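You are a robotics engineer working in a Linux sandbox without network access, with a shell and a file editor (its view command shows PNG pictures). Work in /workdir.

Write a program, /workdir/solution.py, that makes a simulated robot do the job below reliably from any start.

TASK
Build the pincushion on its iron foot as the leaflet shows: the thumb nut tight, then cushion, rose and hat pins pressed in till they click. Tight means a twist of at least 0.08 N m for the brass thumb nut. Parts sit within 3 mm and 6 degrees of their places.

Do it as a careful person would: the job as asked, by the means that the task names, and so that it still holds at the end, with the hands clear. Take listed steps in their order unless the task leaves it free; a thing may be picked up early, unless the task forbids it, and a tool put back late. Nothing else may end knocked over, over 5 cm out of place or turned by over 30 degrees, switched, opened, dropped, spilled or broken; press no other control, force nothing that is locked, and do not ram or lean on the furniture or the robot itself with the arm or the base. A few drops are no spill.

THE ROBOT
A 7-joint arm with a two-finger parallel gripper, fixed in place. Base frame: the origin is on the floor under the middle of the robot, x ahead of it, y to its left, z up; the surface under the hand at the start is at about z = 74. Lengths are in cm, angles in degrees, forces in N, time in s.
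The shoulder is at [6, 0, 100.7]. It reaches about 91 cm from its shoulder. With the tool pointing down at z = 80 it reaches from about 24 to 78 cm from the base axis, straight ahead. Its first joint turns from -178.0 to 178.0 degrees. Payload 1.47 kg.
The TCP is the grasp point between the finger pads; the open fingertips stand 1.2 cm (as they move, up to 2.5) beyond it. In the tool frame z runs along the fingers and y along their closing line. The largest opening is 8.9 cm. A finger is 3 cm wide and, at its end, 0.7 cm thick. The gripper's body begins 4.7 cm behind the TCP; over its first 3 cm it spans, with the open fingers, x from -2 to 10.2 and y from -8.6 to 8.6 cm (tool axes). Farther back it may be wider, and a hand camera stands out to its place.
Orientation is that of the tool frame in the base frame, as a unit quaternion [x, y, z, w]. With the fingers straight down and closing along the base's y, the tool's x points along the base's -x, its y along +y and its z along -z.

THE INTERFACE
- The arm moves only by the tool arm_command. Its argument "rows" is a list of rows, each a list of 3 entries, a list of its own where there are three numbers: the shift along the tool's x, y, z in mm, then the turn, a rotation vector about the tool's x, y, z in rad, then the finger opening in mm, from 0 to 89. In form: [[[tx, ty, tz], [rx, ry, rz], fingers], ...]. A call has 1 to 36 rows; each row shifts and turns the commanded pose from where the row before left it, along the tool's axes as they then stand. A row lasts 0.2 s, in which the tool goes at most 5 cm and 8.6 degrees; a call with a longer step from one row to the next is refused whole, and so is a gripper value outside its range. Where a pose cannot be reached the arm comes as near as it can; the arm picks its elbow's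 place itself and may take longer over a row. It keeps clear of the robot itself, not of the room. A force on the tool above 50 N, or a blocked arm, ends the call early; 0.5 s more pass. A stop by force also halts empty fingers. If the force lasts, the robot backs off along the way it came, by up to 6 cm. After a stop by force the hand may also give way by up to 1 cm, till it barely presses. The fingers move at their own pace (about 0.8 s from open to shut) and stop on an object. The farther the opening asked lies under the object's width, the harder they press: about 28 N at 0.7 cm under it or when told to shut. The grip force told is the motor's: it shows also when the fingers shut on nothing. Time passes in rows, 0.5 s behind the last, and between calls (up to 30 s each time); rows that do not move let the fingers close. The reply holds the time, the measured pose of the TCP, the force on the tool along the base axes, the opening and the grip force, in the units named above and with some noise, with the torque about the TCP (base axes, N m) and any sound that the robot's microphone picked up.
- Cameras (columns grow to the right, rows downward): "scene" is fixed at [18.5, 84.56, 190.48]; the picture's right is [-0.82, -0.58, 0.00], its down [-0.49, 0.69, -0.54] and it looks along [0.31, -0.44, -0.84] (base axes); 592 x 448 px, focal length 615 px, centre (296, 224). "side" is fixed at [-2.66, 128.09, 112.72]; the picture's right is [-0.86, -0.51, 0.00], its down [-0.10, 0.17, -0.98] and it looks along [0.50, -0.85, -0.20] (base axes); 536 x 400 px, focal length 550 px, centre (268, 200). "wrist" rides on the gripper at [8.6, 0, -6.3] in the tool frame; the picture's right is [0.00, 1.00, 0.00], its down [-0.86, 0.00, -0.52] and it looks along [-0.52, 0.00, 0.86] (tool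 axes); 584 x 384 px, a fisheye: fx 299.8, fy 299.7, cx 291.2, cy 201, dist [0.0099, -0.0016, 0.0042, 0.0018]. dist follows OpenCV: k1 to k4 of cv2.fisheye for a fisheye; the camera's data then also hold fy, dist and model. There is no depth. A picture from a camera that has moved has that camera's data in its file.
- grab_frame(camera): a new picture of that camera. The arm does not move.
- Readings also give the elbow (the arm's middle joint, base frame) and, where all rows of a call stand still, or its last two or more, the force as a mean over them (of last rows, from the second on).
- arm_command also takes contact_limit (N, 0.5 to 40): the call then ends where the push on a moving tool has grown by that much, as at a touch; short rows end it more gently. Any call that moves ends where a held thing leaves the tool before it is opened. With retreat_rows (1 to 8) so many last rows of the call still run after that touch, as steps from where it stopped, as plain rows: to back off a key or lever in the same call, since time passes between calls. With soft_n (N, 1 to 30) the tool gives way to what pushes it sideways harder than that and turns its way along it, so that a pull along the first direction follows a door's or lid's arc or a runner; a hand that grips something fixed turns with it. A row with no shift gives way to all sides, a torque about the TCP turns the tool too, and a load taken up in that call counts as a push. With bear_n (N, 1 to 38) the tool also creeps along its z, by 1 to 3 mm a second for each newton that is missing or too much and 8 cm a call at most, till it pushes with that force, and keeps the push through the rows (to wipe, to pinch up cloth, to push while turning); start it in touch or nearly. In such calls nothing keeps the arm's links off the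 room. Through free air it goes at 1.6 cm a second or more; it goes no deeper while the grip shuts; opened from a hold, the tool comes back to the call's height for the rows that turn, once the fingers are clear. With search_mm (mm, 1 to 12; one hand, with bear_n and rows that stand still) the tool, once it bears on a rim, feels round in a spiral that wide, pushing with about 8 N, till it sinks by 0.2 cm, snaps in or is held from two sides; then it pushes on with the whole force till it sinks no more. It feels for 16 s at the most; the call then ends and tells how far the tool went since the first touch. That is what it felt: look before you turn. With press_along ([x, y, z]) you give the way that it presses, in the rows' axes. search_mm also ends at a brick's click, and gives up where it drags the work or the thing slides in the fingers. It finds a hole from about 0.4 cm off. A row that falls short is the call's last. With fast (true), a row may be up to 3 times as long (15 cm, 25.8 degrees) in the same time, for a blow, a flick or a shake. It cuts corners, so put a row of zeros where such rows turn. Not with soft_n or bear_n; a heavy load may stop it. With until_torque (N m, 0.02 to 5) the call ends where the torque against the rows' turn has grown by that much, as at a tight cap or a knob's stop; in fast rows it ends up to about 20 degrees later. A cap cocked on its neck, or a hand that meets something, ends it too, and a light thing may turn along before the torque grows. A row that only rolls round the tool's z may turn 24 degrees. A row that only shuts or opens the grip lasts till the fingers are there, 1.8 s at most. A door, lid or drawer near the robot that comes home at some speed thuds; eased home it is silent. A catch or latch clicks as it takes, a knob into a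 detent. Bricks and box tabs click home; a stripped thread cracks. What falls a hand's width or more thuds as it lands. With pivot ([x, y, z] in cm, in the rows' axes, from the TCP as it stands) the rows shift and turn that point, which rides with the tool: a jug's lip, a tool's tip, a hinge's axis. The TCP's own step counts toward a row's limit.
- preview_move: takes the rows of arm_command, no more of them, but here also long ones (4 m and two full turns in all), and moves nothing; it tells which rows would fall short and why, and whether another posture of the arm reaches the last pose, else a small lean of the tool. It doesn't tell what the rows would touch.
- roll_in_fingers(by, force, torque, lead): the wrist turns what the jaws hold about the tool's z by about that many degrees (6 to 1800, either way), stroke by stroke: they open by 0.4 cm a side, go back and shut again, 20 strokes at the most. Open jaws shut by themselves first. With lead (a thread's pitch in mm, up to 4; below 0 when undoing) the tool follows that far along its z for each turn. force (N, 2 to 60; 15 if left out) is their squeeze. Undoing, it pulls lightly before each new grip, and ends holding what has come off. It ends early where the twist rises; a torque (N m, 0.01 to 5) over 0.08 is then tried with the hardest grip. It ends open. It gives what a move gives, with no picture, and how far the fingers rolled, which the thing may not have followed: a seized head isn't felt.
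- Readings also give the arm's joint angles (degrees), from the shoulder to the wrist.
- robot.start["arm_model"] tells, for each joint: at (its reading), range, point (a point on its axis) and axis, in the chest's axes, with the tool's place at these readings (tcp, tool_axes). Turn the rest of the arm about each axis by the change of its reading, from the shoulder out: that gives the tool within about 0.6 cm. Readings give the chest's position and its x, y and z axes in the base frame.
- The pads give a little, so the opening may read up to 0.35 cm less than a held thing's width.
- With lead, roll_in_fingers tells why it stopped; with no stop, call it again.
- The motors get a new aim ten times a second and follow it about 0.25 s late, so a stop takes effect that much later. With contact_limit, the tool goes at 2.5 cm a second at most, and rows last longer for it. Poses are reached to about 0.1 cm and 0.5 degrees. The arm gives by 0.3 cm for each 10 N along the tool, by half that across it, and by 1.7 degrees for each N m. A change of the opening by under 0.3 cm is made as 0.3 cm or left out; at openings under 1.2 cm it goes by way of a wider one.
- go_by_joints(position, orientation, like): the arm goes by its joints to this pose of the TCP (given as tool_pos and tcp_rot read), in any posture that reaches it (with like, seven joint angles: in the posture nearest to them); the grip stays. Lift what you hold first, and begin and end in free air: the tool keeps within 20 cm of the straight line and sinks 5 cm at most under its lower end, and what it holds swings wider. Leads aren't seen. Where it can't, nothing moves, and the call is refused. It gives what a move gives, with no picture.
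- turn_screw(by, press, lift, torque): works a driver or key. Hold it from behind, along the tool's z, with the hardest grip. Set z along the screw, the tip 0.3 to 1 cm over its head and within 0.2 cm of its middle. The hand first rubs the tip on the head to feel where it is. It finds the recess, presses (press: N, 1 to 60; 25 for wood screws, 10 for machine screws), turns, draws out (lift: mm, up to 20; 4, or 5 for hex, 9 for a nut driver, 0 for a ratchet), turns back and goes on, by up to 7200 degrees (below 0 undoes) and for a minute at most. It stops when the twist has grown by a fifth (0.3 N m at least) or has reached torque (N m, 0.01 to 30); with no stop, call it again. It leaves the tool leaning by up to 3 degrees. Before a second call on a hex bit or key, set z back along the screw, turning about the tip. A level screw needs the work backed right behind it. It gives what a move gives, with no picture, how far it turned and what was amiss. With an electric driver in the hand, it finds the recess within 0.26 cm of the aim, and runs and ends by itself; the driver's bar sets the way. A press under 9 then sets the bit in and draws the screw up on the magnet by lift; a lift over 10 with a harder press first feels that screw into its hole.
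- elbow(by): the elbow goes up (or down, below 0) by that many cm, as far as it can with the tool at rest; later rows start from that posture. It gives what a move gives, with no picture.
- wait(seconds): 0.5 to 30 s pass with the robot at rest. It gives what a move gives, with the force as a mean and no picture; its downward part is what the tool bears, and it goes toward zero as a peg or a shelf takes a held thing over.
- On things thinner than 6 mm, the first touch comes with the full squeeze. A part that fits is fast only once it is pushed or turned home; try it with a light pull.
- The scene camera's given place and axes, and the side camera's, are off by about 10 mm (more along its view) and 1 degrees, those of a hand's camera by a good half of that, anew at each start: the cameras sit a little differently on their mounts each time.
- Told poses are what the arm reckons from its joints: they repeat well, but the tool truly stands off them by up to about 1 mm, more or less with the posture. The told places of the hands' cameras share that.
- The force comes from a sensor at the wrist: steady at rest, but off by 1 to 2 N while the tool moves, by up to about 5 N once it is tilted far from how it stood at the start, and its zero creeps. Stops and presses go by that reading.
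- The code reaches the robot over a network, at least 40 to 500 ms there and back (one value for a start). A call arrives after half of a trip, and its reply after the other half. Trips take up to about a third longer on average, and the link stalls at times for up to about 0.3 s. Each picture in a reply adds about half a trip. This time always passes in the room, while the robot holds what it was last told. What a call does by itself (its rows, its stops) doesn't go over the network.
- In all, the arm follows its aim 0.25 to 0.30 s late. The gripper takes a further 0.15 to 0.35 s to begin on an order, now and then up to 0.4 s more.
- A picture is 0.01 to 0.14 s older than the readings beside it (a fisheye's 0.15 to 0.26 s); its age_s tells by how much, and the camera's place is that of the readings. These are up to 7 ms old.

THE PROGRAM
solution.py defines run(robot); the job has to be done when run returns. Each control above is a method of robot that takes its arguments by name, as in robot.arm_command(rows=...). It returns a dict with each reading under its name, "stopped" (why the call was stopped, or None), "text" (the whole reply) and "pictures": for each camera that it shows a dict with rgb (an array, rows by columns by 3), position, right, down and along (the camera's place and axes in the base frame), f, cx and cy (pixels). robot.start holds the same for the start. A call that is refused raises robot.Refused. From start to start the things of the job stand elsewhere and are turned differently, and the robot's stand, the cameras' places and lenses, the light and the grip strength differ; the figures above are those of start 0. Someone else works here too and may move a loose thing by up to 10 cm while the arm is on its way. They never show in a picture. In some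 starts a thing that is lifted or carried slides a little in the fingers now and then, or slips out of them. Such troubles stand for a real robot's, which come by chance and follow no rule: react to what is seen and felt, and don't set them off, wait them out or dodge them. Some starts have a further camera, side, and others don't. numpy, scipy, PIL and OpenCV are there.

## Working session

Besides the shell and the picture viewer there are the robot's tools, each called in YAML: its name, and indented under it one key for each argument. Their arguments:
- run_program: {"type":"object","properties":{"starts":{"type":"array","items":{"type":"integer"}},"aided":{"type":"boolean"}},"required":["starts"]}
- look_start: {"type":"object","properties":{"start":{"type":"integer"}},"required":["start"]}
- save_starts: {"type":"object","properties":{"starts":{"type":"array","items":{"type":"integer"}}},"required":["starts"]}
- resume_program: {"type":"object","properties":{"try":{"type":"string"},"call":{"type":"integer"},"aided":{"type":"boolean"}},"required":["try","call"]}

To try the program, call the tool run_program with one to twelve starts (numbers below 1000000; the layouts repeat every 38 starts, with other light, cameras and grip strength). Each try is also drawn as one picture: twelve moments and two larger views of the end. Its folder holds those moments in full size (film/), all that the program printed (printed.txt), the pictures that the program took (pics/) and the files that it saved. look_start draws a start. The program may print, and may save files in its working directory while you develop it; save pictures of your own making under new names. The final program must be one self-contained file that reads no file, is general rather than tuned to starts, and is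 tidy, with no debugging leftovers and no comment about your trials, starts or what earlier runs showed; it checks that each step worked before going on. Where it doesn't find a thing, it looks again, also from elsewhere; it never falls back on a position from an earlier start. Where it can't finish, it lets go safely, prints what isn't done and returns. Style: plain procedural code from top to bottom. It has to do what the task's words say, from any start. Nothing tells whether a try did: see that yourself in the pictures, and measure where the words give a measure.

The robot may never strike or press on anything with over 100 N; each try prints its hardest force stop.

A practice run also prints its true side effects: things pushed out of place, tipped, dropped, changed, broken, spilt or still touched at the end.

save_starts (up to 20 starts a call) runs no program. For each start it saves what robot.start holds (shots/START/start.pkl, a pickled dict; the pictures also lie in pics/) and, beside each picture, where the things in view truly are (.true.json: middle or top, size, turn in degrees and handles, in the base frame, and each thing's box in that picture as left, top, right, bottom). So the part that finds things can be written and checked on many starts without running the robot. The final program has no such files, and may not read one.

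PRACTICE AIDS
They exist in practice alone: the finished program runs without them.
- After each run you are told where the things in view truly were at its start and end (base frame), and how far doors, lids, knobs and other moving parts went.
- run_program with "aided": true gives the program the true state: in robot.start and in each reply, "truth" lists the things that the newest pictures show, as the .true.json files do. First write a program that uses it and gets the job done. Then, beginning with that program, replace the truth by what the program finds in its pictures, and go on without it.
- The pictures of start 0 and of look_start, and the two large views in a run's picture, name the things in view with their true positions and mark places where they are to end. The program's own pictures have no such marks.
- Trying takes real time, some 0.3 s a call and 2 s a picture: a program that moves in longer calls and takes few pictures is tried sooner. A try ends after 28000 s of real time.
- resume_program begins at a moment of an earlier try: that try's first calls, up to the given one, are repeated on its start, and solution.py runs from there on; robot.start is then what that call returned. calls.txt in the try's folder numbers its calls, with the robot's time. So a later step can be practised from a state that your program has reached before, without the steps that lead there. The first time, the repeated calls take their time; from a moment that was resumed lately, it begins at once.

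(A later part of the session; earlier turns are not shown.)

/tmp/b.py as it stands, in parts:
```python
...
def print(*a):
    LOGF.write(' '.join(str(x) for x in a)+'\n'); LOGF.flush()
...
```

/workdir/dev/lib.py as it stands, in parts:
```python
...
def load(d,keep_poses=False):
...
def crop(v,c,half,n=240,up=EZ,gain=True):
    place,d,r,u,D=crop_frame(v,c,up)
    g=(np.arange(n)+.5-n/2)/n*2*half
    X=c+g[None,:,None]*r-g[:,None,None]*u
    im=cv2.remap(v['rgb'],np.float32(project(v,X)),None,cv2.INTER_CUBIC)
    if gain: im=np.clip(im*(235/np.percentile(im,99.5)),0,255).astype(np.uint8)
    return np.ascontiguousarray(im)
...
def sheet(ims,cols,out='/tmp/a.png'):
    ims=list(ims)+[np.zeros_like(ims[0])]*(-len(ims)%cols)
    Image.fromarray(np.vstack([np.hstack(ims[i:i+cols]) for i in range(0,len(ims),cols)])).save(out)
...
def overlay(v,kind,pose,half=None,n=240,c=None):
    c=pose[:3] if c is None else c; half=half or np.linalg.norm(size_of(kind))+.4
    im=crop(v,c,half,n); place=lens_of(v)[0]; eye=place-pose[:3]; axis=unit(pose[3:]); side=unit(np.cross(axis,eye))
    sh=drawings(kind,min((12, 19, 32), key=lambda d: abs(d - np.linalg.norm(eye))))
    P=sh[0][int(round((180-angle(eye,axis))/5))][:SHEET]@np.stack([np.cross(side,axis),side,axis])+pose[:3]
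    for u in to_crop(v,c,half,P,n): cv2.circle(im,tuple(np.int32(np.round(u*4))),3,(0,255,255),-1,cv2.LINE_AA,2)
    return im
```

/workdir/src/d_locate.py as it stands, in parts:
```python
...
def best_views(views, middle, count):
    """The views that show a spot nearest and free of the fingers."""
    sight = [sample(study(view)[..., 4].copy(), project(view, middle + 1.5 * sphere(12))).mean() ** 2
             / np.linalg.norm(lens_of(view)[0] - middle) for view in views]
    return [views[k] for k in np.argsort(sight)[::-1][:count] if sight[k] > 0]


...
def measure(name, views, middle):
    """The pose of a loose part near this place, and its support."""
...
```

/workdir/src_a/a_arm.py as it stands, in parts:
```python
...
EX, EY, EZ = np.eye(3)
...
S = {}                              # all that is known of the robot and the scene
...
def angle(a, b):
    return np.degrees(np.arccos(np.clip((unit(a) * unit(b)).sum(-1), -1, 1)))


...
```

```bash
cd /workdir && awk '/> do_step.*rose/{f=1} f' runs/024_start200/dbg.txt | cut -c1-260 | sed -n 12,70p
```

```text
      fit [101] shift [-0.06  0.1   1.35] turn 0.7 support 0.15 / 0.12 before: err [-0.1  -0.25 -1.36] 
      fit [101] shift [-0.01  0.01  0.01] turn 0.0 support 0.15 / 0.12 before: err [-0.16 -0.17 -0.04] 
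    < see_grip t1026 cpu0.3 0.14 grip ([-0.05 -0.    1.94], [ 0. -0. -1.]) w 3.33 tilt 0.4 err [-0.14 -0.26 -0.03] true [64.5, 17.9, 93.6] tilt 0 yaw -164.0
  < line_up t1026 cpu0.5 ([64.54 17.84 93.43], R(z[-0.  0. -1.],x[0.97 0.26 0.  ])) 
      TESTDROP rose [-3.81 -2.04  0.42]
  ! arm_command {} [60.69, 15.79, 95.91] F [-0.2, 0.3, 0.4] T [-0.03, -0.04, 0.01] None thud 
  < let_go t1038 cpu0.0 None p [ 60.65  15.77 102.26] F [-0.2, 0.1, 0.2] T [-0.01, -0.04, 0.01] w 5.47 clicks 0
  > secure t1038 call 401 rose
    > see_on_stack t1038 call 401 rose
      fit [102, 103, 104] shift [-0.32  0.11  0.88] turn 0.0 support -0.35 / 0.12 before: err [16.99  5.02 16.  ] 
      fit [102, 103, 104] shift [-0.4   0.05  0.06] turn 0.0 support -0.35 / 0.12 before: err [16.99  5.02 16.7 ] 
    < see_on_stack t1052 cpu1.0 (None, (view, view, view)) err [16.99  5.02 16.  ] true [47.5, 12.8, 75.0] tilt 156 yaw -57.0
  < secure t1052 cpu1.0 False 
  > find t1052 call 408 rose
    > survey t1052 call 408 
        travel True t1059 dt4.6 [53.56 18.3  96.37] q [  22    5    0  112   -2   59 -156] dq [-26   1  26   0  -3   0   2] e [ 0.03 -0.01  0.04] 
        travel True t1084 dt4.7 [55.65 42.1  96.37] q [  42   38    0   65   -4   77 -100] dq [-18   3  30  -1 -19   3   9] e [-0.05 -0.03  0.05] 
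    < survey t1098 cpu0.7 [9] 
    < take_stock t1098 cpu6.8 None rose[ 59.57 -37.13  75.46] hat pin 1[59.03 -6.39 78.39] hat pin 2[59.03 -1.58 78.39]
  < find t1122 cpu10.2 True ([ 61.03 -37.21  75.14], [-0.01 -0.12  0.99]) err [ 13.53 -50.01   0.14] true [47.5, 12.8, 75.0] tilt 156 yaw -57.0
  < plan_grasp t1122 cpu0.9 (([0.   0.   1.87], [ 0.  0. -1.]), [ 61.01 -37.45  76.99], R(z[ 0.01  0.12 -0.99],x[ 0.82 -0.57 -0.06]), 4.60, None) 
  > pick_up t1122 call 436 rose
    fit [118] shift [ 4.2  -6.56  0.  ] turn 0.0 support 0.32 / 0.12 before: err [ 13.53 -50.01   0.1
  < pick_up t1137 cpu0.3 False 
  > find t1137 call 439 rose
    elbow {'by': 1.8590598290896594} dt 1.3 [-10.  49. -34.  82.  38.  52. 132.] -> [-22.  44. -16.  84.  21.  47. 140.] [0.02 0.03 0.05]
  < find t1158 cpu1.9 True ([ 60.17 -36.99  74.92], [ 0.13 -0.55  0.82]) err [ 12.67 -49.79  -0.08] true [47.5, 12.8, 75.0] tilt 156 yaw -57.0
  < plan_grasp t1158 cpu0.8 (([-0.47 -0.    2.18], [ 0.34  0.   -0.94]), [ 60.39 -37.97  76.9 ], R(z[-0.06  0.25 -0.97],x[ 0.21 -0.94 -0.25]), 4.60, None) 
  > pick_up t1158 call 449 rose
    fit [123] shift [ 1.62 -1.15  0.  ] turn 0.0 support 0.33 / 0.12 before: err [ 12.67 -49.79  -0.0
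  < pick_up t1168 cpu0.5 False 
  > find t1168 call 452 rose
    elbow {'by': 1.3661209888105361} dt 1.2 [ -50.   63.   32.   52.  -27.   78. -156.] -> [ -43.   60.   17.   53.  -13.   75. -161.] [ 0.   -0.01  0.03]
  < find t1189 cpu2.6 True ([ 59.18 -35.35  74.92], [ 0.24 -0.57  0.78]) err [ 11.68 -48.15  -0.08] true [47.5, 12.8, 75.0] tilt 156 yaw -57.0
  < plan_grasp t1189 cpu0.8 (([-0.75 -0.    2.16], [ 0.5   0.   -0.87]), [ 59.59 -36.33  76.94], R(z[-0.06  0.13 -0.99],x[ 0.38 -0.91 -0.15]), 4.60, None) 
  > pick_up t1189 call 462 rose
    fit [128] shift [0.18 0.32 0.  ] turn 0.0 support 0.31 / 0.12 before: err [ 11.68 -48.15  -0.0
    ! arm_command {'contact_limit': 3} [59.74, -36.24, 77.47] F [-0.8, -0.2, 2.0] T [-0.01, -0.04, 0.0] stopped in row 6: the force on the tool changed by as much as was aske  
    < let_go t1216 cpu0.0 None p [ 59.94 -36.72  83.69] F [-0.7, -0.1, -0.1] T [0.02, -0.09, -0.02] w 5.4 clicks 0
  < pick_up t1216 cpu0.4 False 
  > find t1216 call 471 rose
    elbow {'by': 1.819748222922044} dt 1.2 [ -7.  44. -35.  91.  38.  48. 130.] -> [-20.  40. -17.  92.  22.  44. 139.] [ 0.01 -0.01  0.  ]
    > survey t1239 call 481 
        travel True t1248 dt5.2 [53.55 18.22 96.37] q [  22    5    0  112   -2   59 -157] dq [-54   4  57   0 -10   0   7] e [ 0.14  0.05 -0.23] 
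        travel True t1252 dt4.2 [61.21 27.69 96.37] q [ 28  31   0  75  -4  75 -75] dq [-24   5  36  -2 -20   4  11] e [-0.01  0.04 -0.03] 
        travel True t1268 dt4.8 [61.86 34.96 98.52] q [33 19 -1 99 -4 36  8] dq [-26   2  30  -1 -17   2  11] e [-0.05 -0.01 -0.03] 
      elbow {'by': 1.9787259666008907} dt 1.3 [ 14.  43.  47.  68. -34.  81. -90.] -> [ 24.  38.  28.  68. -21.  77. -96.] [0.02 0.   0.  ]
        travel True t1275 dt7.1 [55.21 41.48 96.37] q [  42   35    0   69   -4   75 -105] dq [-18   3  28   0 -17   2   9] e [ 0.   -0.06 -0.02] 
    < survey t1290 cpu0.6 [9] 
    < take_stock t1290 cpu5.5 None rose[47.71 12.87 75.19] hat pin 1[59.04 -6.37 78.36] hat pin 2[59.01 -1.55 78.43]
    > survey t1316 call 510 
        travel True t1321 dt2.6 [53.6  18.99 96.37] q [  23    6    0  112   -2   59 -151] dq [-24   1  25   0  -3   0   2] e [ 0.03  0.05 -0.04] 
        travel True t1346 dt5.6 [55.41 41.78 96.37] q [  42   36    0   67   -4   76 -103] dq [-18   3  29   0 -19   2   9] e [ 0.03 -0.01 -0.08] 
    < survey t1361 cpu0.6 [9] 
    < take_stock t1361 cpu4.9 None hat pin 1[59.01 -6.38 78.42] hat pin 2[59.   -1.57 78.45]
    > survey t1361 call 529 
        travel True t1378 dt8.0 [61.66 27.79 96.37] q [ 28  32   0  73  -4  76 -73] dq [-18   2  27   0 -15   2   8] e [ 0.03 -0.07 -0.03] 
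        travel True t1383 dt4.6 [53.58 18.67 96.37] q [  22    5    0  112   -2   59 -154] dq [-37   1  39   0  -5   0   3] e [0.05 0.02 0.02] 
        travel True t1386 dt3.7 [54.78 40.77 96.37] q [  41   33    0   73   -4   73 -110] dq [-22   4  34  -1 -20   3  11] e [-0.08 -0.03 -0.12] 
```

```bash
cd /workdir && cat > /tmp/t1.py <<'EOF'
exec(open('/workdir/dev/lib.py').read())
V=load('runs/024_start200',True)
for v in V[100:150]: print(v['n'],v['tag'],round(v['time']),end=' | ')
W=[v for v in V if v['tag']=='find:rose' and 1290<v['time']<1320]
S['poses'].pop('rose',None)
pose,sup=measure('rose',W,np.array([47.71,12.87,75.19])); print(pose,sup,angle(pose[3:],EZ))
ims=[overlay(v,'rose',pose,3) for v in W]+[crop(v,pose[:3],3) for v in W]
W2=[v for v in V if v['tag']=='find:rose' and 1098<v['time']<1125]
pose,sup=measure('rose',W2,np.array([61.03,-37.21,75.14])); print(pose,sup)
ims+=[overlay(v,'rose',pose,6) for v in W2]
sheet(ims,4)
EOF
python3 /tmp/t1.py
```

```text
100 pick_up:rose 1012 | 101 see_grip:rose 1026 | 102 see_on_stack:rose 1044 | 103 see_on_stack:rose 1048 | 104 see_on_stack:rose 1052 | 105 survey 1059 | 106 survey 1063 | 107 survey 1071 | 108 survey 1074 | 109 survey 1080 | 110 survey 1084 | 111 survey 1089 | 112 survey 1094 | 113 survey 1098 | 114 find:rose 1110 | 115 find:rose 1114 | 116 find:rose 1118 | 117 find:rose 1122 | 118 pick_up:rose 1137 | 119 find:rose 1144 | 120 find:rose 1148 | 121 find:rose 1152 | 122 find:rose 1158 | 123 pick_up:rose 1168 | 124 find:rose 1173 | 125 find:rose 1177 | 126 find:rose 1182 | 127 find:rose 1189 | 128 pick_up:rose 1208 | 129 find:rose 1225 | 130 find:rose 1230 | 131 find:rose 1235 | 132 find:rose 1239 | 133 survey 1248 | 134 survey 1252 | 135 survey 1260 | 136 survey 1263 | 137 survey 1268 | 138 survey 1275 | 139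 survey 1279 | 140 survey 1284 | 141 survey 1290 | 142 find:rose 1301 | 143 find:rose 1306 | 144 find:rose 1310 | 145 find:rose 1316 | 146 survey 1321 | 147 survey 1325 | 148 survey 1333 | 149 survey 1336 | [47.6  12.81 74.94  0.28  0.32 -0.91] 0.11706290553644703 154.9790840761765
[ 61.02 -37.21  75.14  -0.01  -0.13   0.99] 0.21654031738084806
```

View /tmp/a.png

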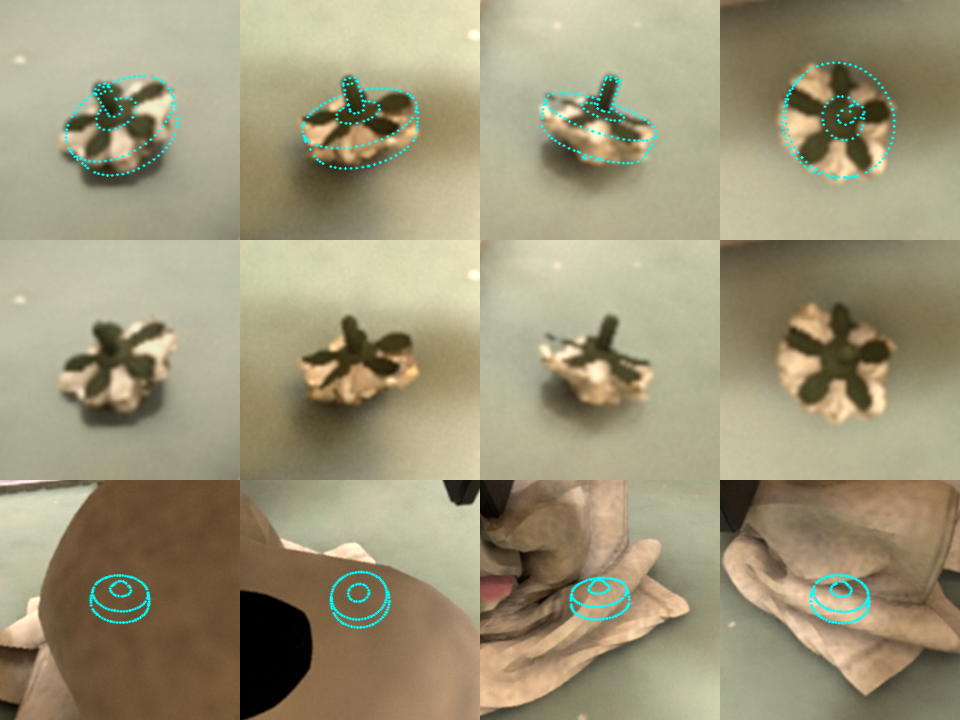

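```bash
cd /workdir && python3 - <<'EOF'
from PIL import Image
import glob,numpy as np
ims=[np.array(Image.open(sorted(glob.glob(f'runs/024_start{s}/pics/*_scene.png'))[0]).convert('RGB')) for s in (200,202,205,206,209,210)]
ims=[np.array(Image.fromarray(i).resize((592,448))) for i in ims]
Image.fromarray(np.vstack([np.hstack(ims[:3]),np.hstack(ims[3:])])).save('/tmp/a.png')
EOF
python3 - <<'EOF'
import json,glob,collections
d=collections.defaultdict(list)
for f in glob.glob('/workdir/shots/*/**/*.true.json',recursive=True):
    J=json.load(open(f)); T=J if isinstance(J,list) else J.get('things',J)
    b=[t for t in T if 'board' in t['name']]
    if not b: continue
    for t in T:
        if not any(k in t['name'] for k in ('bobbin','collar','tin','nut','cushion ','velvet','rose','hat pin','foot','board')):
            d[t['name']].append([round(a-c,0) for a,c in zip(t['centre'],b[0]['centre'])]+t.get('size',[]))
for k,v in d.items(): print(k,len(v),sorted(set(map(tuple,v)))[:8])
EOF
```

```text
(no output)
```

View /tmp/a.png

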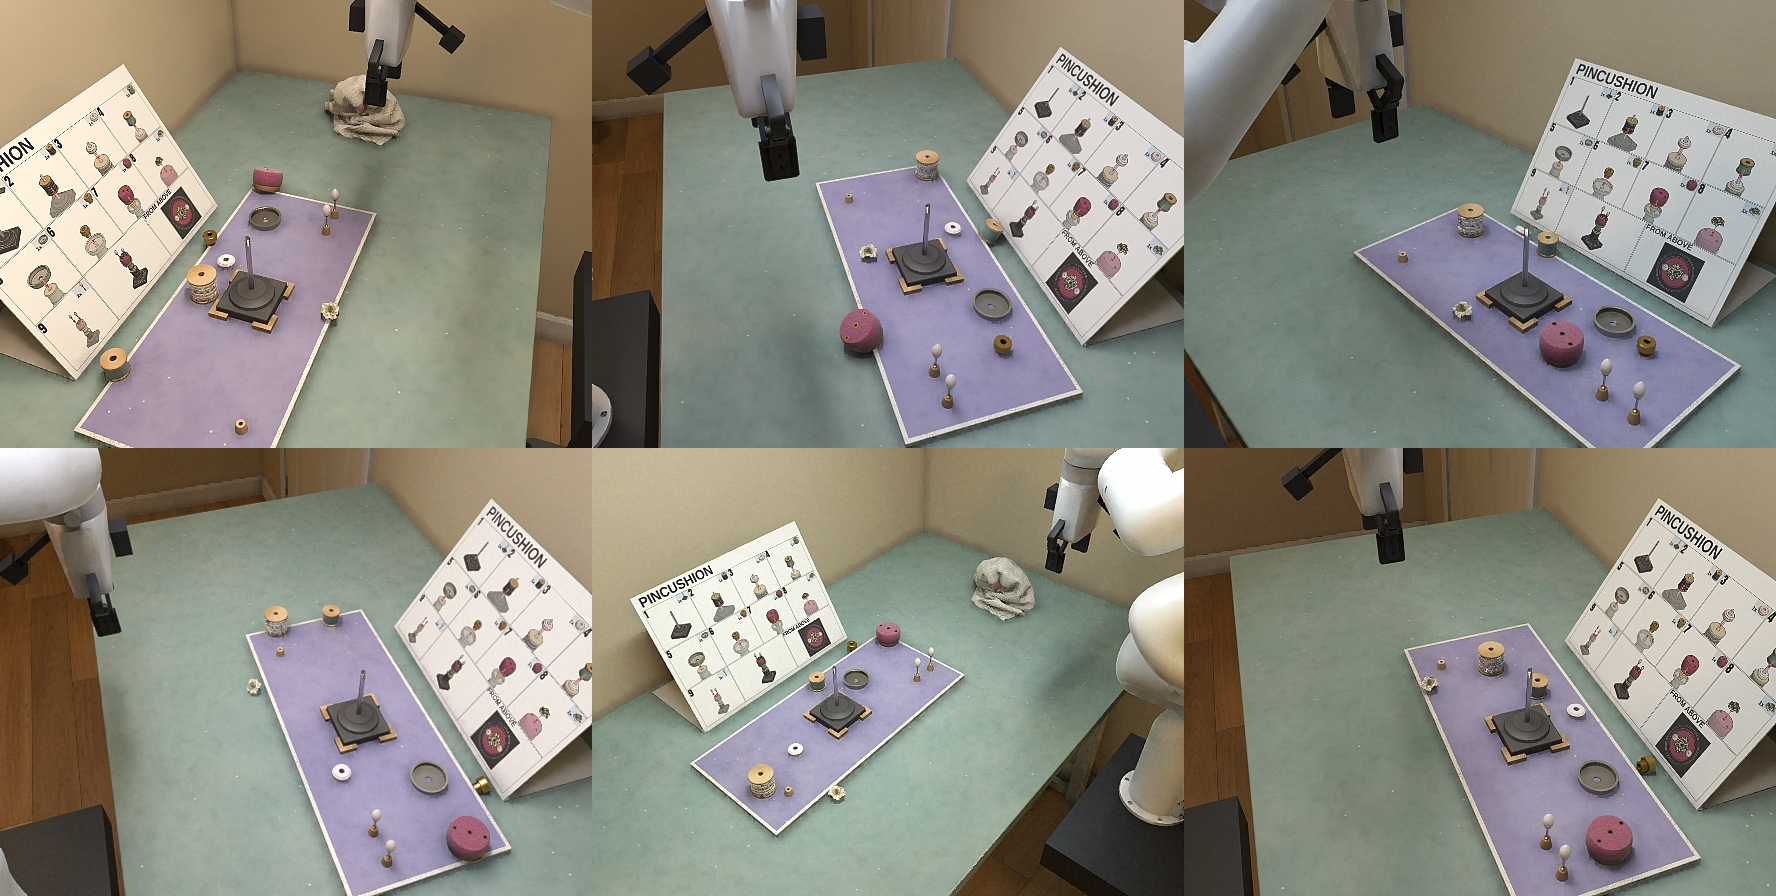

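```bash
cd /workdir && awk '/> do_step.*thumb nut/{f=1} f' runs/024_start208/dbg.txt | grep -E "take_stock|find t|survey t" | cut -c1-200; awk '/> do_step.*hat pin 2/{f=1} f' runs/024_start211/dbg.txt | grep -vE "elbow|travel True" | cut -c1-230 | head -40; cat > /tmp/t2.py <<'EOF'
exec(open('/workdir/dev/lib.py').read())
ims=[]
for d,name,c,t0 in (('runs/024_start208','thumb nut',[66.3,9.3,76.4],1250),('runs/024_start211','hat pin 2',[59.0,12.3,77.0],1800),('runs/024_start204','hat pin 2',[75.5,-4.7,74.7],1850)):
    V=load(d,True); c=np.array(c)
    W=[v for v in V if v['time']>t0]
    W=best_views(W,c,6)
    ims+=[crop(v,c,6,280) for v in W]; print(S['board'],S['leaflet'],[ (v['tag'],v['n']) for v in W])
sheet(ims,6)
EOF
python3 /tmp/t2.py
```

```text
  > find t1036 call 450 thumb nut
  < find t1054 cpu1.6 True ([ 65.58 -12.44  76.13], [0. 0. 1.]) err [0.08 0.06 0.03] true [65.5, -12.5, 76.1] tilt 0 yaw -90.0
  > find t1099 call 484 thumb nut
    > survey t1099 call 484 
    < survey t1144 cpu0.7 [9] 
    < take_stock t1144 cpu7.9 None cushion[54.59 -3.95 77.  ] rose[42.68 14.79 75.01] hat pin 1[ 54.06 -16.25  78.39] hat pin 2[ 54.05 -11.46  78.41]
    > survey t1144 call 503 
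    < survey t1195 cpu0.7 [9] 
    < take_stock t1195 cpu9.4 None cushion[54.61 -3.95 77.  ] rose[42.66 14.77 74.96] hat pin 1[ 54.09 -16.26  78.4 ] hat pin 2[ 54.08 -11.45  78.39]
    > survey t1195 call 522 
    < survey t1248 cpu0.7 [9] 
    < take_stock t1248 cpu8.7 None cushion[54.6  -3.98 77.  ] rose[42.66 14.79 75.02] hat pin 1[ 54.07 -16.27  78.44] hat pin 2[ 54.07 -11.48  78.44]
    > survey t1248 call 541 
    < survey t1300 cpu0.7 [9] 
    < take_stock t1300 cpu8.4 None cushion[54.58 -3.97 77.  ] rose[42.64 14.77 75.  ] hat pin 1[ 54.06 -16.27  78.4 ] hat pin 2[ 54.06 -11.45  78.4 ]
    > survey t1300 call 560 
    < survey t1351 cpu0.7 [9] 
    < take_stock t1351 cpu8.9 None cushion[54.61 -3.96 77.  ] rose[42.65 14.81 75.  ] hat pin 1[ 54.08 -16.28  78.42] hat pin 2[ 54.08 -11.47  78.44]
  < find t1351 cpu46.7 False 
> do_step t1550 call 603 hat pin 2
  > find t1550 call 603 hat pin 2
  < find t1567 cpu1.6 True ([59.89 13.07 76.59], [ 0.65  0.65 -0.4 ]) err [-0.01 -0.03  0.09] true [59.9, 13.1, 76.5] tilt 113 yaw 16.0
  < plan_grasp t1567 cpu0.7 None 
  > fish_out t1567 call 612 hat pin 2
    < pinch_pose t1567 cpu3.0 ([59.89 15.15 78.67], R(z[ 0.   -0.71 -0.71],x[-0.   -0.71  0.71])) 
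    ! arm_command {'contact_limit': 6} [59.91, 15.39, 78.93] F [-1.4, -0.6, -3.0] T [-0.25, -0.19, 0.19] stopped in row 3: the held thing left the tool; the commanded pose is   
    < let_go t1599 cpu0.0 None p [59.93 17.95 84.54] F [-1.6, -0.7, -3.1] T [-0.25, -0.2, 0.21] w 1.01 clicks 0
  < fish_out t1599 cpu3.1 None p [59.93 17.95 84.54] F [-1.6, -0.7, -3.1] T [-0.25, -0.2, 0.21] w 1.01 clicks 0
  > find t1599 call 622 hat pin 2
    > survey t1599 call 622 
    < survey t1652 cpu0.8 [9] 
    < take_stock t1652 cpu7.7 None 
    > survey t1652 call 641 
    < survey t1710 cpu0.8 [9] 
    < take_stock t1710 cpu6.8 None hat pin 2[58.94 12.56 77.39]
    > regroup t1725 call 663 
    < regroup t1741 cpu0.0 None 
        travel False t1741 dt15.7 [64.63 14.17 86.6 ] q [ 14  62   0  36  -1 105  -3] dq [ -6 -80   0  83   1 -27 102] e [-20.13  -8.15  19.45] 
    > survey t1752 call 671 
    < survey t1806 cpu0.7 [9] 
    < take_stock t1806 cpu7.7 None 
    > survey t1806 call 692 
    < survey t1865 cpu0.7 [9] 
    < take_stock t1865 cpu6.1 None 
    > survey t1865 call 711 
    < survey t1922 cpu0.7 [9] 
    < take_stock t1922 cpu5.9 None hat pin 2[85.4  39.7  75.82]
  < find t1922 cpu40.4 False ([85.4  39.7  75.82], [-0.75 -0.53 -0.4 ]) err [26.4  27.4  -1.18] true [59.0, 12.3, 77.0] tilt 127 yaw 34.0
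  > secure t1922 call 730 hat pin 2
    > see_on_stack t1922 call 730 hat pin 2
      fit [206, 207, 208] shift [-0.18  1.29 -2.69] turn 0.0 support -0.06 / 0.19 before: err [-0.2  -4.14 -0.02] 
      fit [206, 207, 208] shift [0.81 2.27 0.32] turn 0.0 support -0.06 / 0.19 before: err [-0.2  -4.14  0.68] 
    < see_on_stack t1943 cpu0.8 (None, (view, view, view)) err [-0.2  -4.14 -0.02] true [59.6, 10.0, 92.6] tilt 1 yaw -64.0
  < secure t1943 cpu0.8 False 
< do_step t1943 cpu46.6 False 
> withdraw t1943 call 737 
< withdraw t1951 cpu0.0 None 
[59.6   8.03 75.1 ] [76.63  8.68 74.  ] [('see_on_stack:thumb nut', 194), ('see_on_stack:thumb nut', 196), ('see_on_stack:thumb nut', 195), ('survey', 190), ('survey', 179), ('survey', 193)]
[59.42  8.04 75.1 ] [75.83 15.77 74.  ] [('survey', 200), ('survey', 193), ('see_on_stack:hat pin 2', 208), ('survey', 189), ('survey', 198), ('see_on_stack:hat pin 2', 207)]
[59.55 12.99 75.1 ] [76.07 12.99 74.  ] [('find:hat pin 2', 216), ('find:hat pin 2', 213), ('find:hat pin 2', 214), ('find:hat pin 2', 226), ('find:hat pin 2', 229), ('find:hat pin 2', 215)]
```

View /tmp/a.png

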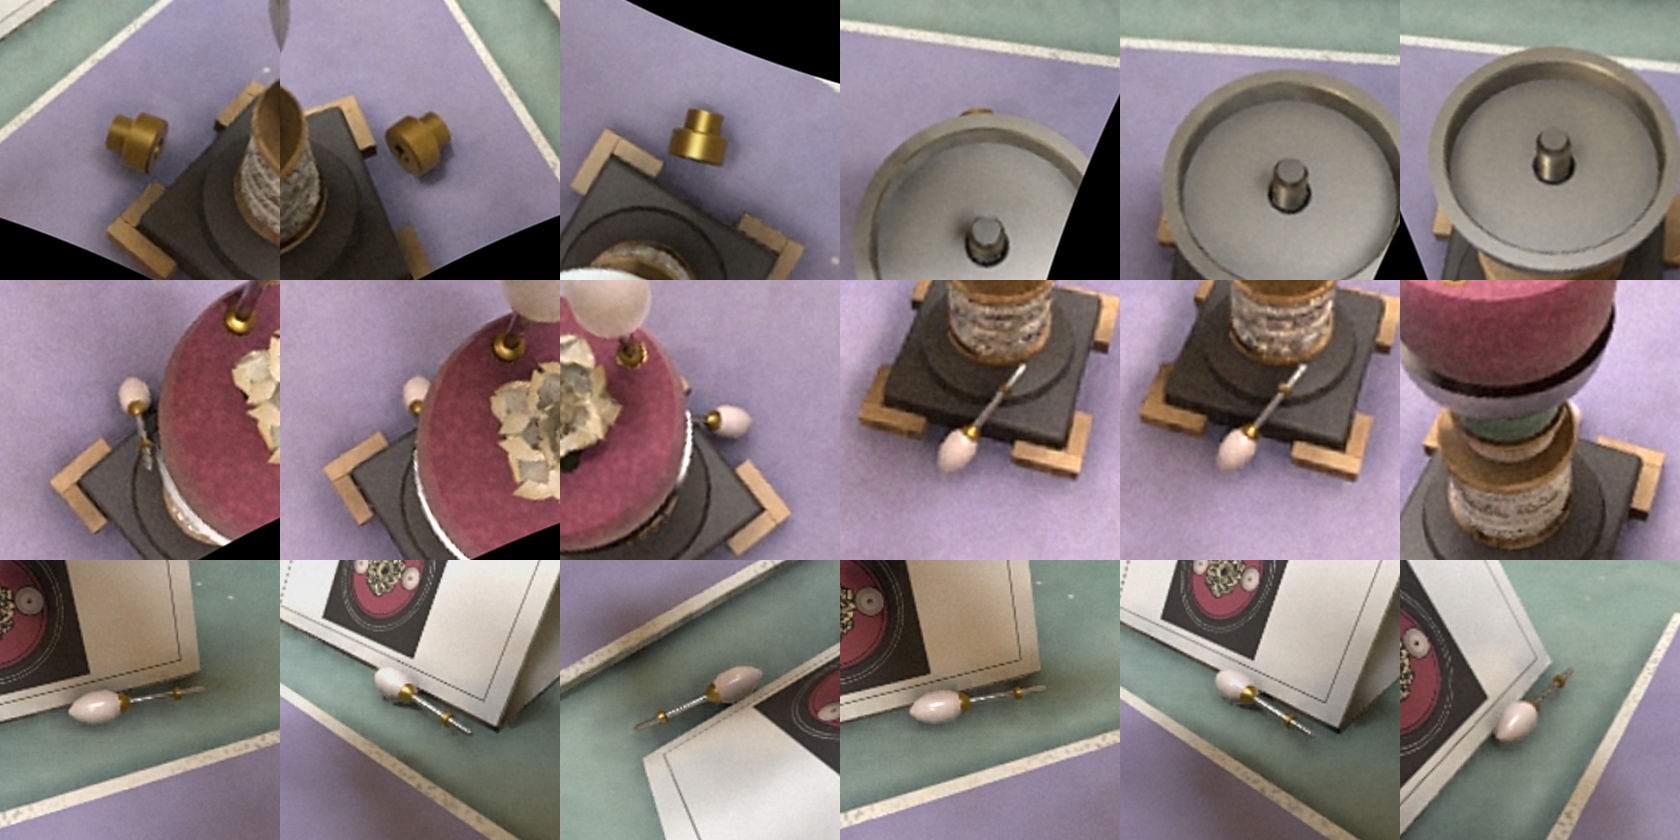

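```bash
cd /workdir && for s in 203 204; do awk '/> do_step.*hat pin 2/{f=1} f' runs/024_start$s/dbg.txt | grep -E "< find|pinch_pose|fish_out t.*p \[|  ! |let_go" | cut -c1-210 | head -24; done; awk '/> do_step.*tart tin/{f=1} f' runs/024_start208/dbg.txt | grep -E "< find|pinch_pose|fish_out t.*p \[" | cut -c1-210 | sed -n 3,7p
```

```text
  < find t1584 cpu1.7 True ([47.14 32.   75.4 ], [-0.93  0.1  -0.35]) err [-0.16 -0.   -0.  ] true [47.3, 32.0, 75.4] tilt 111 yaw 104.0
  ! arm_command {} [58.66, 9.26, 98.93] F [0.8, -0.9, -1.2] T [0.25, 0.12, 0.08] None thud 
  < let_go t1627 cpu0.0 None p [ 59.52   5.91 104.06] F [0.5, -0.8, -1.6] T [0.28, 0.1, 0.04] w 3.4 clicks 0
  < find t1788 cpu18.7 True ([73.81  3.15 74.99], [ 0.84  0.52 -0.14]) err [-0.09  0.05  0.09] true [73.9, 3.1, 74.9] tilt 98 yaw -52.0
    < pinch_pose t1788 cpu2.1 ([73.17  3.15 77.4 ], R(z[ 0.26  0.   -0.97],x[ 0.97 -0.    0.26])) 
    ! arm_command {'contact_limit': 6} [73.27, 3.1, 77.59] F [2.7, -1.3, 0.6] T [0.08, -0.19, 0.03] stopped in row 3: the force on the tool changed by as much as was aske  
    < let_go t1813 cpu0.0 None p [72.22  3.15 83.74] F [-0.6, -0.7, -0.1] T [0.11, -0.11, 0.02] w 1.21 clicks 0
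  < fish_out t1813 cpu2.2 None p [72.22  3.15 83.74] F [-0.6, -0.7, -0.1] T [0.11, -0.11, 0.02] w 1.21 clicks 0
  < find t1951 cpu15.7 True ([73.75  2.77 74.95], [ 0.97 -0.19 -0.15]) err [-0.05  0.07 -0.05] true [73.8, 2.7, 75.0] tilt 99 yaw -98.0
    < pinch_pose t1951 cpu2.0 ([73.11  2.77 77.36], R(z[ 0.26  0.   -0.97],x[ 0.97 -0.    0.26])) 
    ! arm_command {'contact_limit': 2} [64.26, -9.29, 78.5] F [-0.9, -0.6, 0.6] T [0.09, -0.14, 0.03] stopped in row 31: the force on the tool changed by as much as was ask  
    < let_go t1990 cpu0.0 None p [63.33 -9.07 84.76] F [-0.5, -0.7, -0.2] T [0.11, -0.1, 0.02] w 1.48 clicks 0
  < fish_out t1990 cpu2.1 None p [63.33 -9.07 84.76] F [-0.5, -0.7, -0.2] T [0.11, -0.1, 0.02] w 1.48 clicks 0
  < find t2068 cpu8.2 True ([64.51 -9.69 75.63], [ 0.95 -0.29  0.12]) err [-0.09  0.01  0.03] true [64.6, -9.7, 75.6] tilt 83 yaw -108.0
      ! arm_command {'bear_n': 6, 'press_along': [-0.9841550176110918, -0.001992123511657784, 0.17729899253753742], 'soft_n': 1.2} [59.47, 8.95, 93.89] F [0.4, -1.5, 2.8] T [0.25, 0.01, 0.08] None snap 
    < let_go t2123 cpu0.0 None p [59.45  4.75 98.08] F [0.4, -0.9, -1.3] T [0.23, 0.02, 0.04] w 2.2 clicks 1
  < find t1424 cpu1.5 True ([75.52 -4.7  74.71], [0.11 0.99 0.  ]) err [ 0.12 -0.    0.01] true [75.4, -4.7, 74.7] tilt 90 yaw 174.0
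    < pinch_pose t1424 cpu3.5 ([74.66 -4.94 77.96], R(z[ 0. -0. -1.],x[-0.97 -0.26  0.  ])) 
    < let_go t1461 cpu0.0 None p [74.62 -4.87 88.31] F [-0.4, -0.3, -0.4] T [0.03, -0.05, 0.02] w 1.01 clicks 0
  < fish_out t1461 cpu3.6 None p [74.62 -4.87 88.31] F [-0.4, -0.3, -0.4] T [0.03, -0.05, 0.02] w 1.01 clicks 0
  < find t1538 cpu9.5 True ([75.52 -4.72 74.65], [ 0.11  0.99 -0.02]) err [ 0.12 -0.02 -0.05] true [75.4, -4.7, 74.7] tilt 90 yaw 174.0
    < pinch_pose t1538 cpu4.1 None 
  < fish_out t1546 cpu4.1 None p [72.88 -7.33 82.7 ] F [-0.3, -0.7, -0.2] T [0.09, -0.02, 0.01] w 6.92 clicks 0
  < find t1566 cpu1.6 True ([75.53 -4.7  74.68], [ 0.11  0.99 -0.  ]) err [ 0.13 -0.   -0.02] true [75.4, -4.7, 74.7] tilt 90 yaw 174.0
    < pinch_pose t1566 cpu3.6 ([74.66 -4.93 77.93], R(z[ 0. -0. -1.],x[-0.97 -0.26  0.  ])) 
    < let_go t1604 cpu0.0 None p [74.63 -4.97 88.12] F [-0.4, -0.7, -0.4] T [0.09, -0.03, 0.01] w 1.01 clicks 0
  < fish_out t1604 cpu3.7 None p [74.63 -4.97 88.12] F [-0.4, -0.7, -0.4] T [0.09, -0.03, 0.01] w 1.01 clicks 0
  < find t1683 cpu9.1 True ([75.54 -4.72 74.65], [ 0.1   0.99 -0.  ]) err [ 0.14 -0.02 -0.05] true [75.4, -4.7, 74.7] tilt 90 yaw 174.0
    < pinch_pose t1683 cpu4.3 None 
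  < fish_out t1691 cpu4.3 None p [74.03 -5.1  82.9 ] F [-0.4, -1.0, -0.2] T [0.13, -0.06, 0.02] w 6.97 clicks 0
  < find t1713 cpu1.8 True ([75.53 -4.67 74.66], [ 0.11  0.99 -0.01]) err [ 0.13  0.03 -0.04] true [75.4, -4.7, 74.7] tilt 90 yaw 174.0
    < pinch_pose t1713 cpu4.3 None 
  < fish_out t1721 cpu4.3 None p [74.17 -4.02 82.71] F [-0.4, -0.9, -0.2] T [0.11, -0.05, 0.03] w 6.97 clicks 0
  < find t1743 cpu1.8 True ([75.55 -4.72 74.63], [0.1  0.99 0.01]) err [ 0.15 -0.02 -0.07] true [75.4, -4.7, 74.7] tilt 90 yaw 174.0
    < pinch_pose t1743 cpu4.2 None 
  < fish_out t1751 cpu4.3 None p [74.07 -5.   82.78] F [-0.7, -0.7, -0.2] T [0.09, -0.1, 0.01] w 6.97 clicks 0
  < find t1768 cpu1.6 True ([75.53 -4.71 74.67], [0.1  0.99 0.  ]) err [ 0.13 -0.01 -0.03] true [75.4, -4.7, 74.7] tilt 90 yaw 174.0
    < pinch_pose t1768 cpu4.3 None 
  < fish_out t1776 cpu4.3 None p [73.11 -2.21 82.01] F [-0.4, -0.7, -0.2] T [0.07, -0.05, 0.05] w 6.97 clicks 0
  < find t1795 cpu1.5 True ([75.56 -4.72 74.66], [ 0.11  0.99 -0.  ]) err [ 0.16 -0.02 -0.04] true [75.4, -4.7, 74.7] tilt 90 yaw 174.0
  < find t799 cpu11.2 True ([42.44 10.29 74.55], [ 0.01 -0.01 -1.  ]) err [ 0.04  0.09 -0.05] true [42.4, 10.2, 74.6] tilt 180 yaw -28.0
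    < pinch_pose t799 cpu1.3 ([42.37 10.   76.91], R(z[-0.07 -0.25 -0.97],x[-0.25 -0.93  0.26])) 
  < fish_out t836 cpu1.4 None p [40.42 38.22 83.12] F [0.3, 0.4, -0.1] T [-0.06, 0.04, -0.03] w 6.48 clicks 0
  < find t855 cpu1.5 True ([41.23 38.12 74.55], [-0.01 -0.01 -1.  ]) err [ 0.03  0.12 -0.05] true [41.2, 38.0, 74.6] tilt 180 yaw 62.0
  < find t983 cpu15.1 True ([38.98 41.81 74.6 ], [0. 0. 1.]) err [0.08 0.11 0.  ] true [38.9, 41.7, 74.6] tilt 0 yaw 108.0
```

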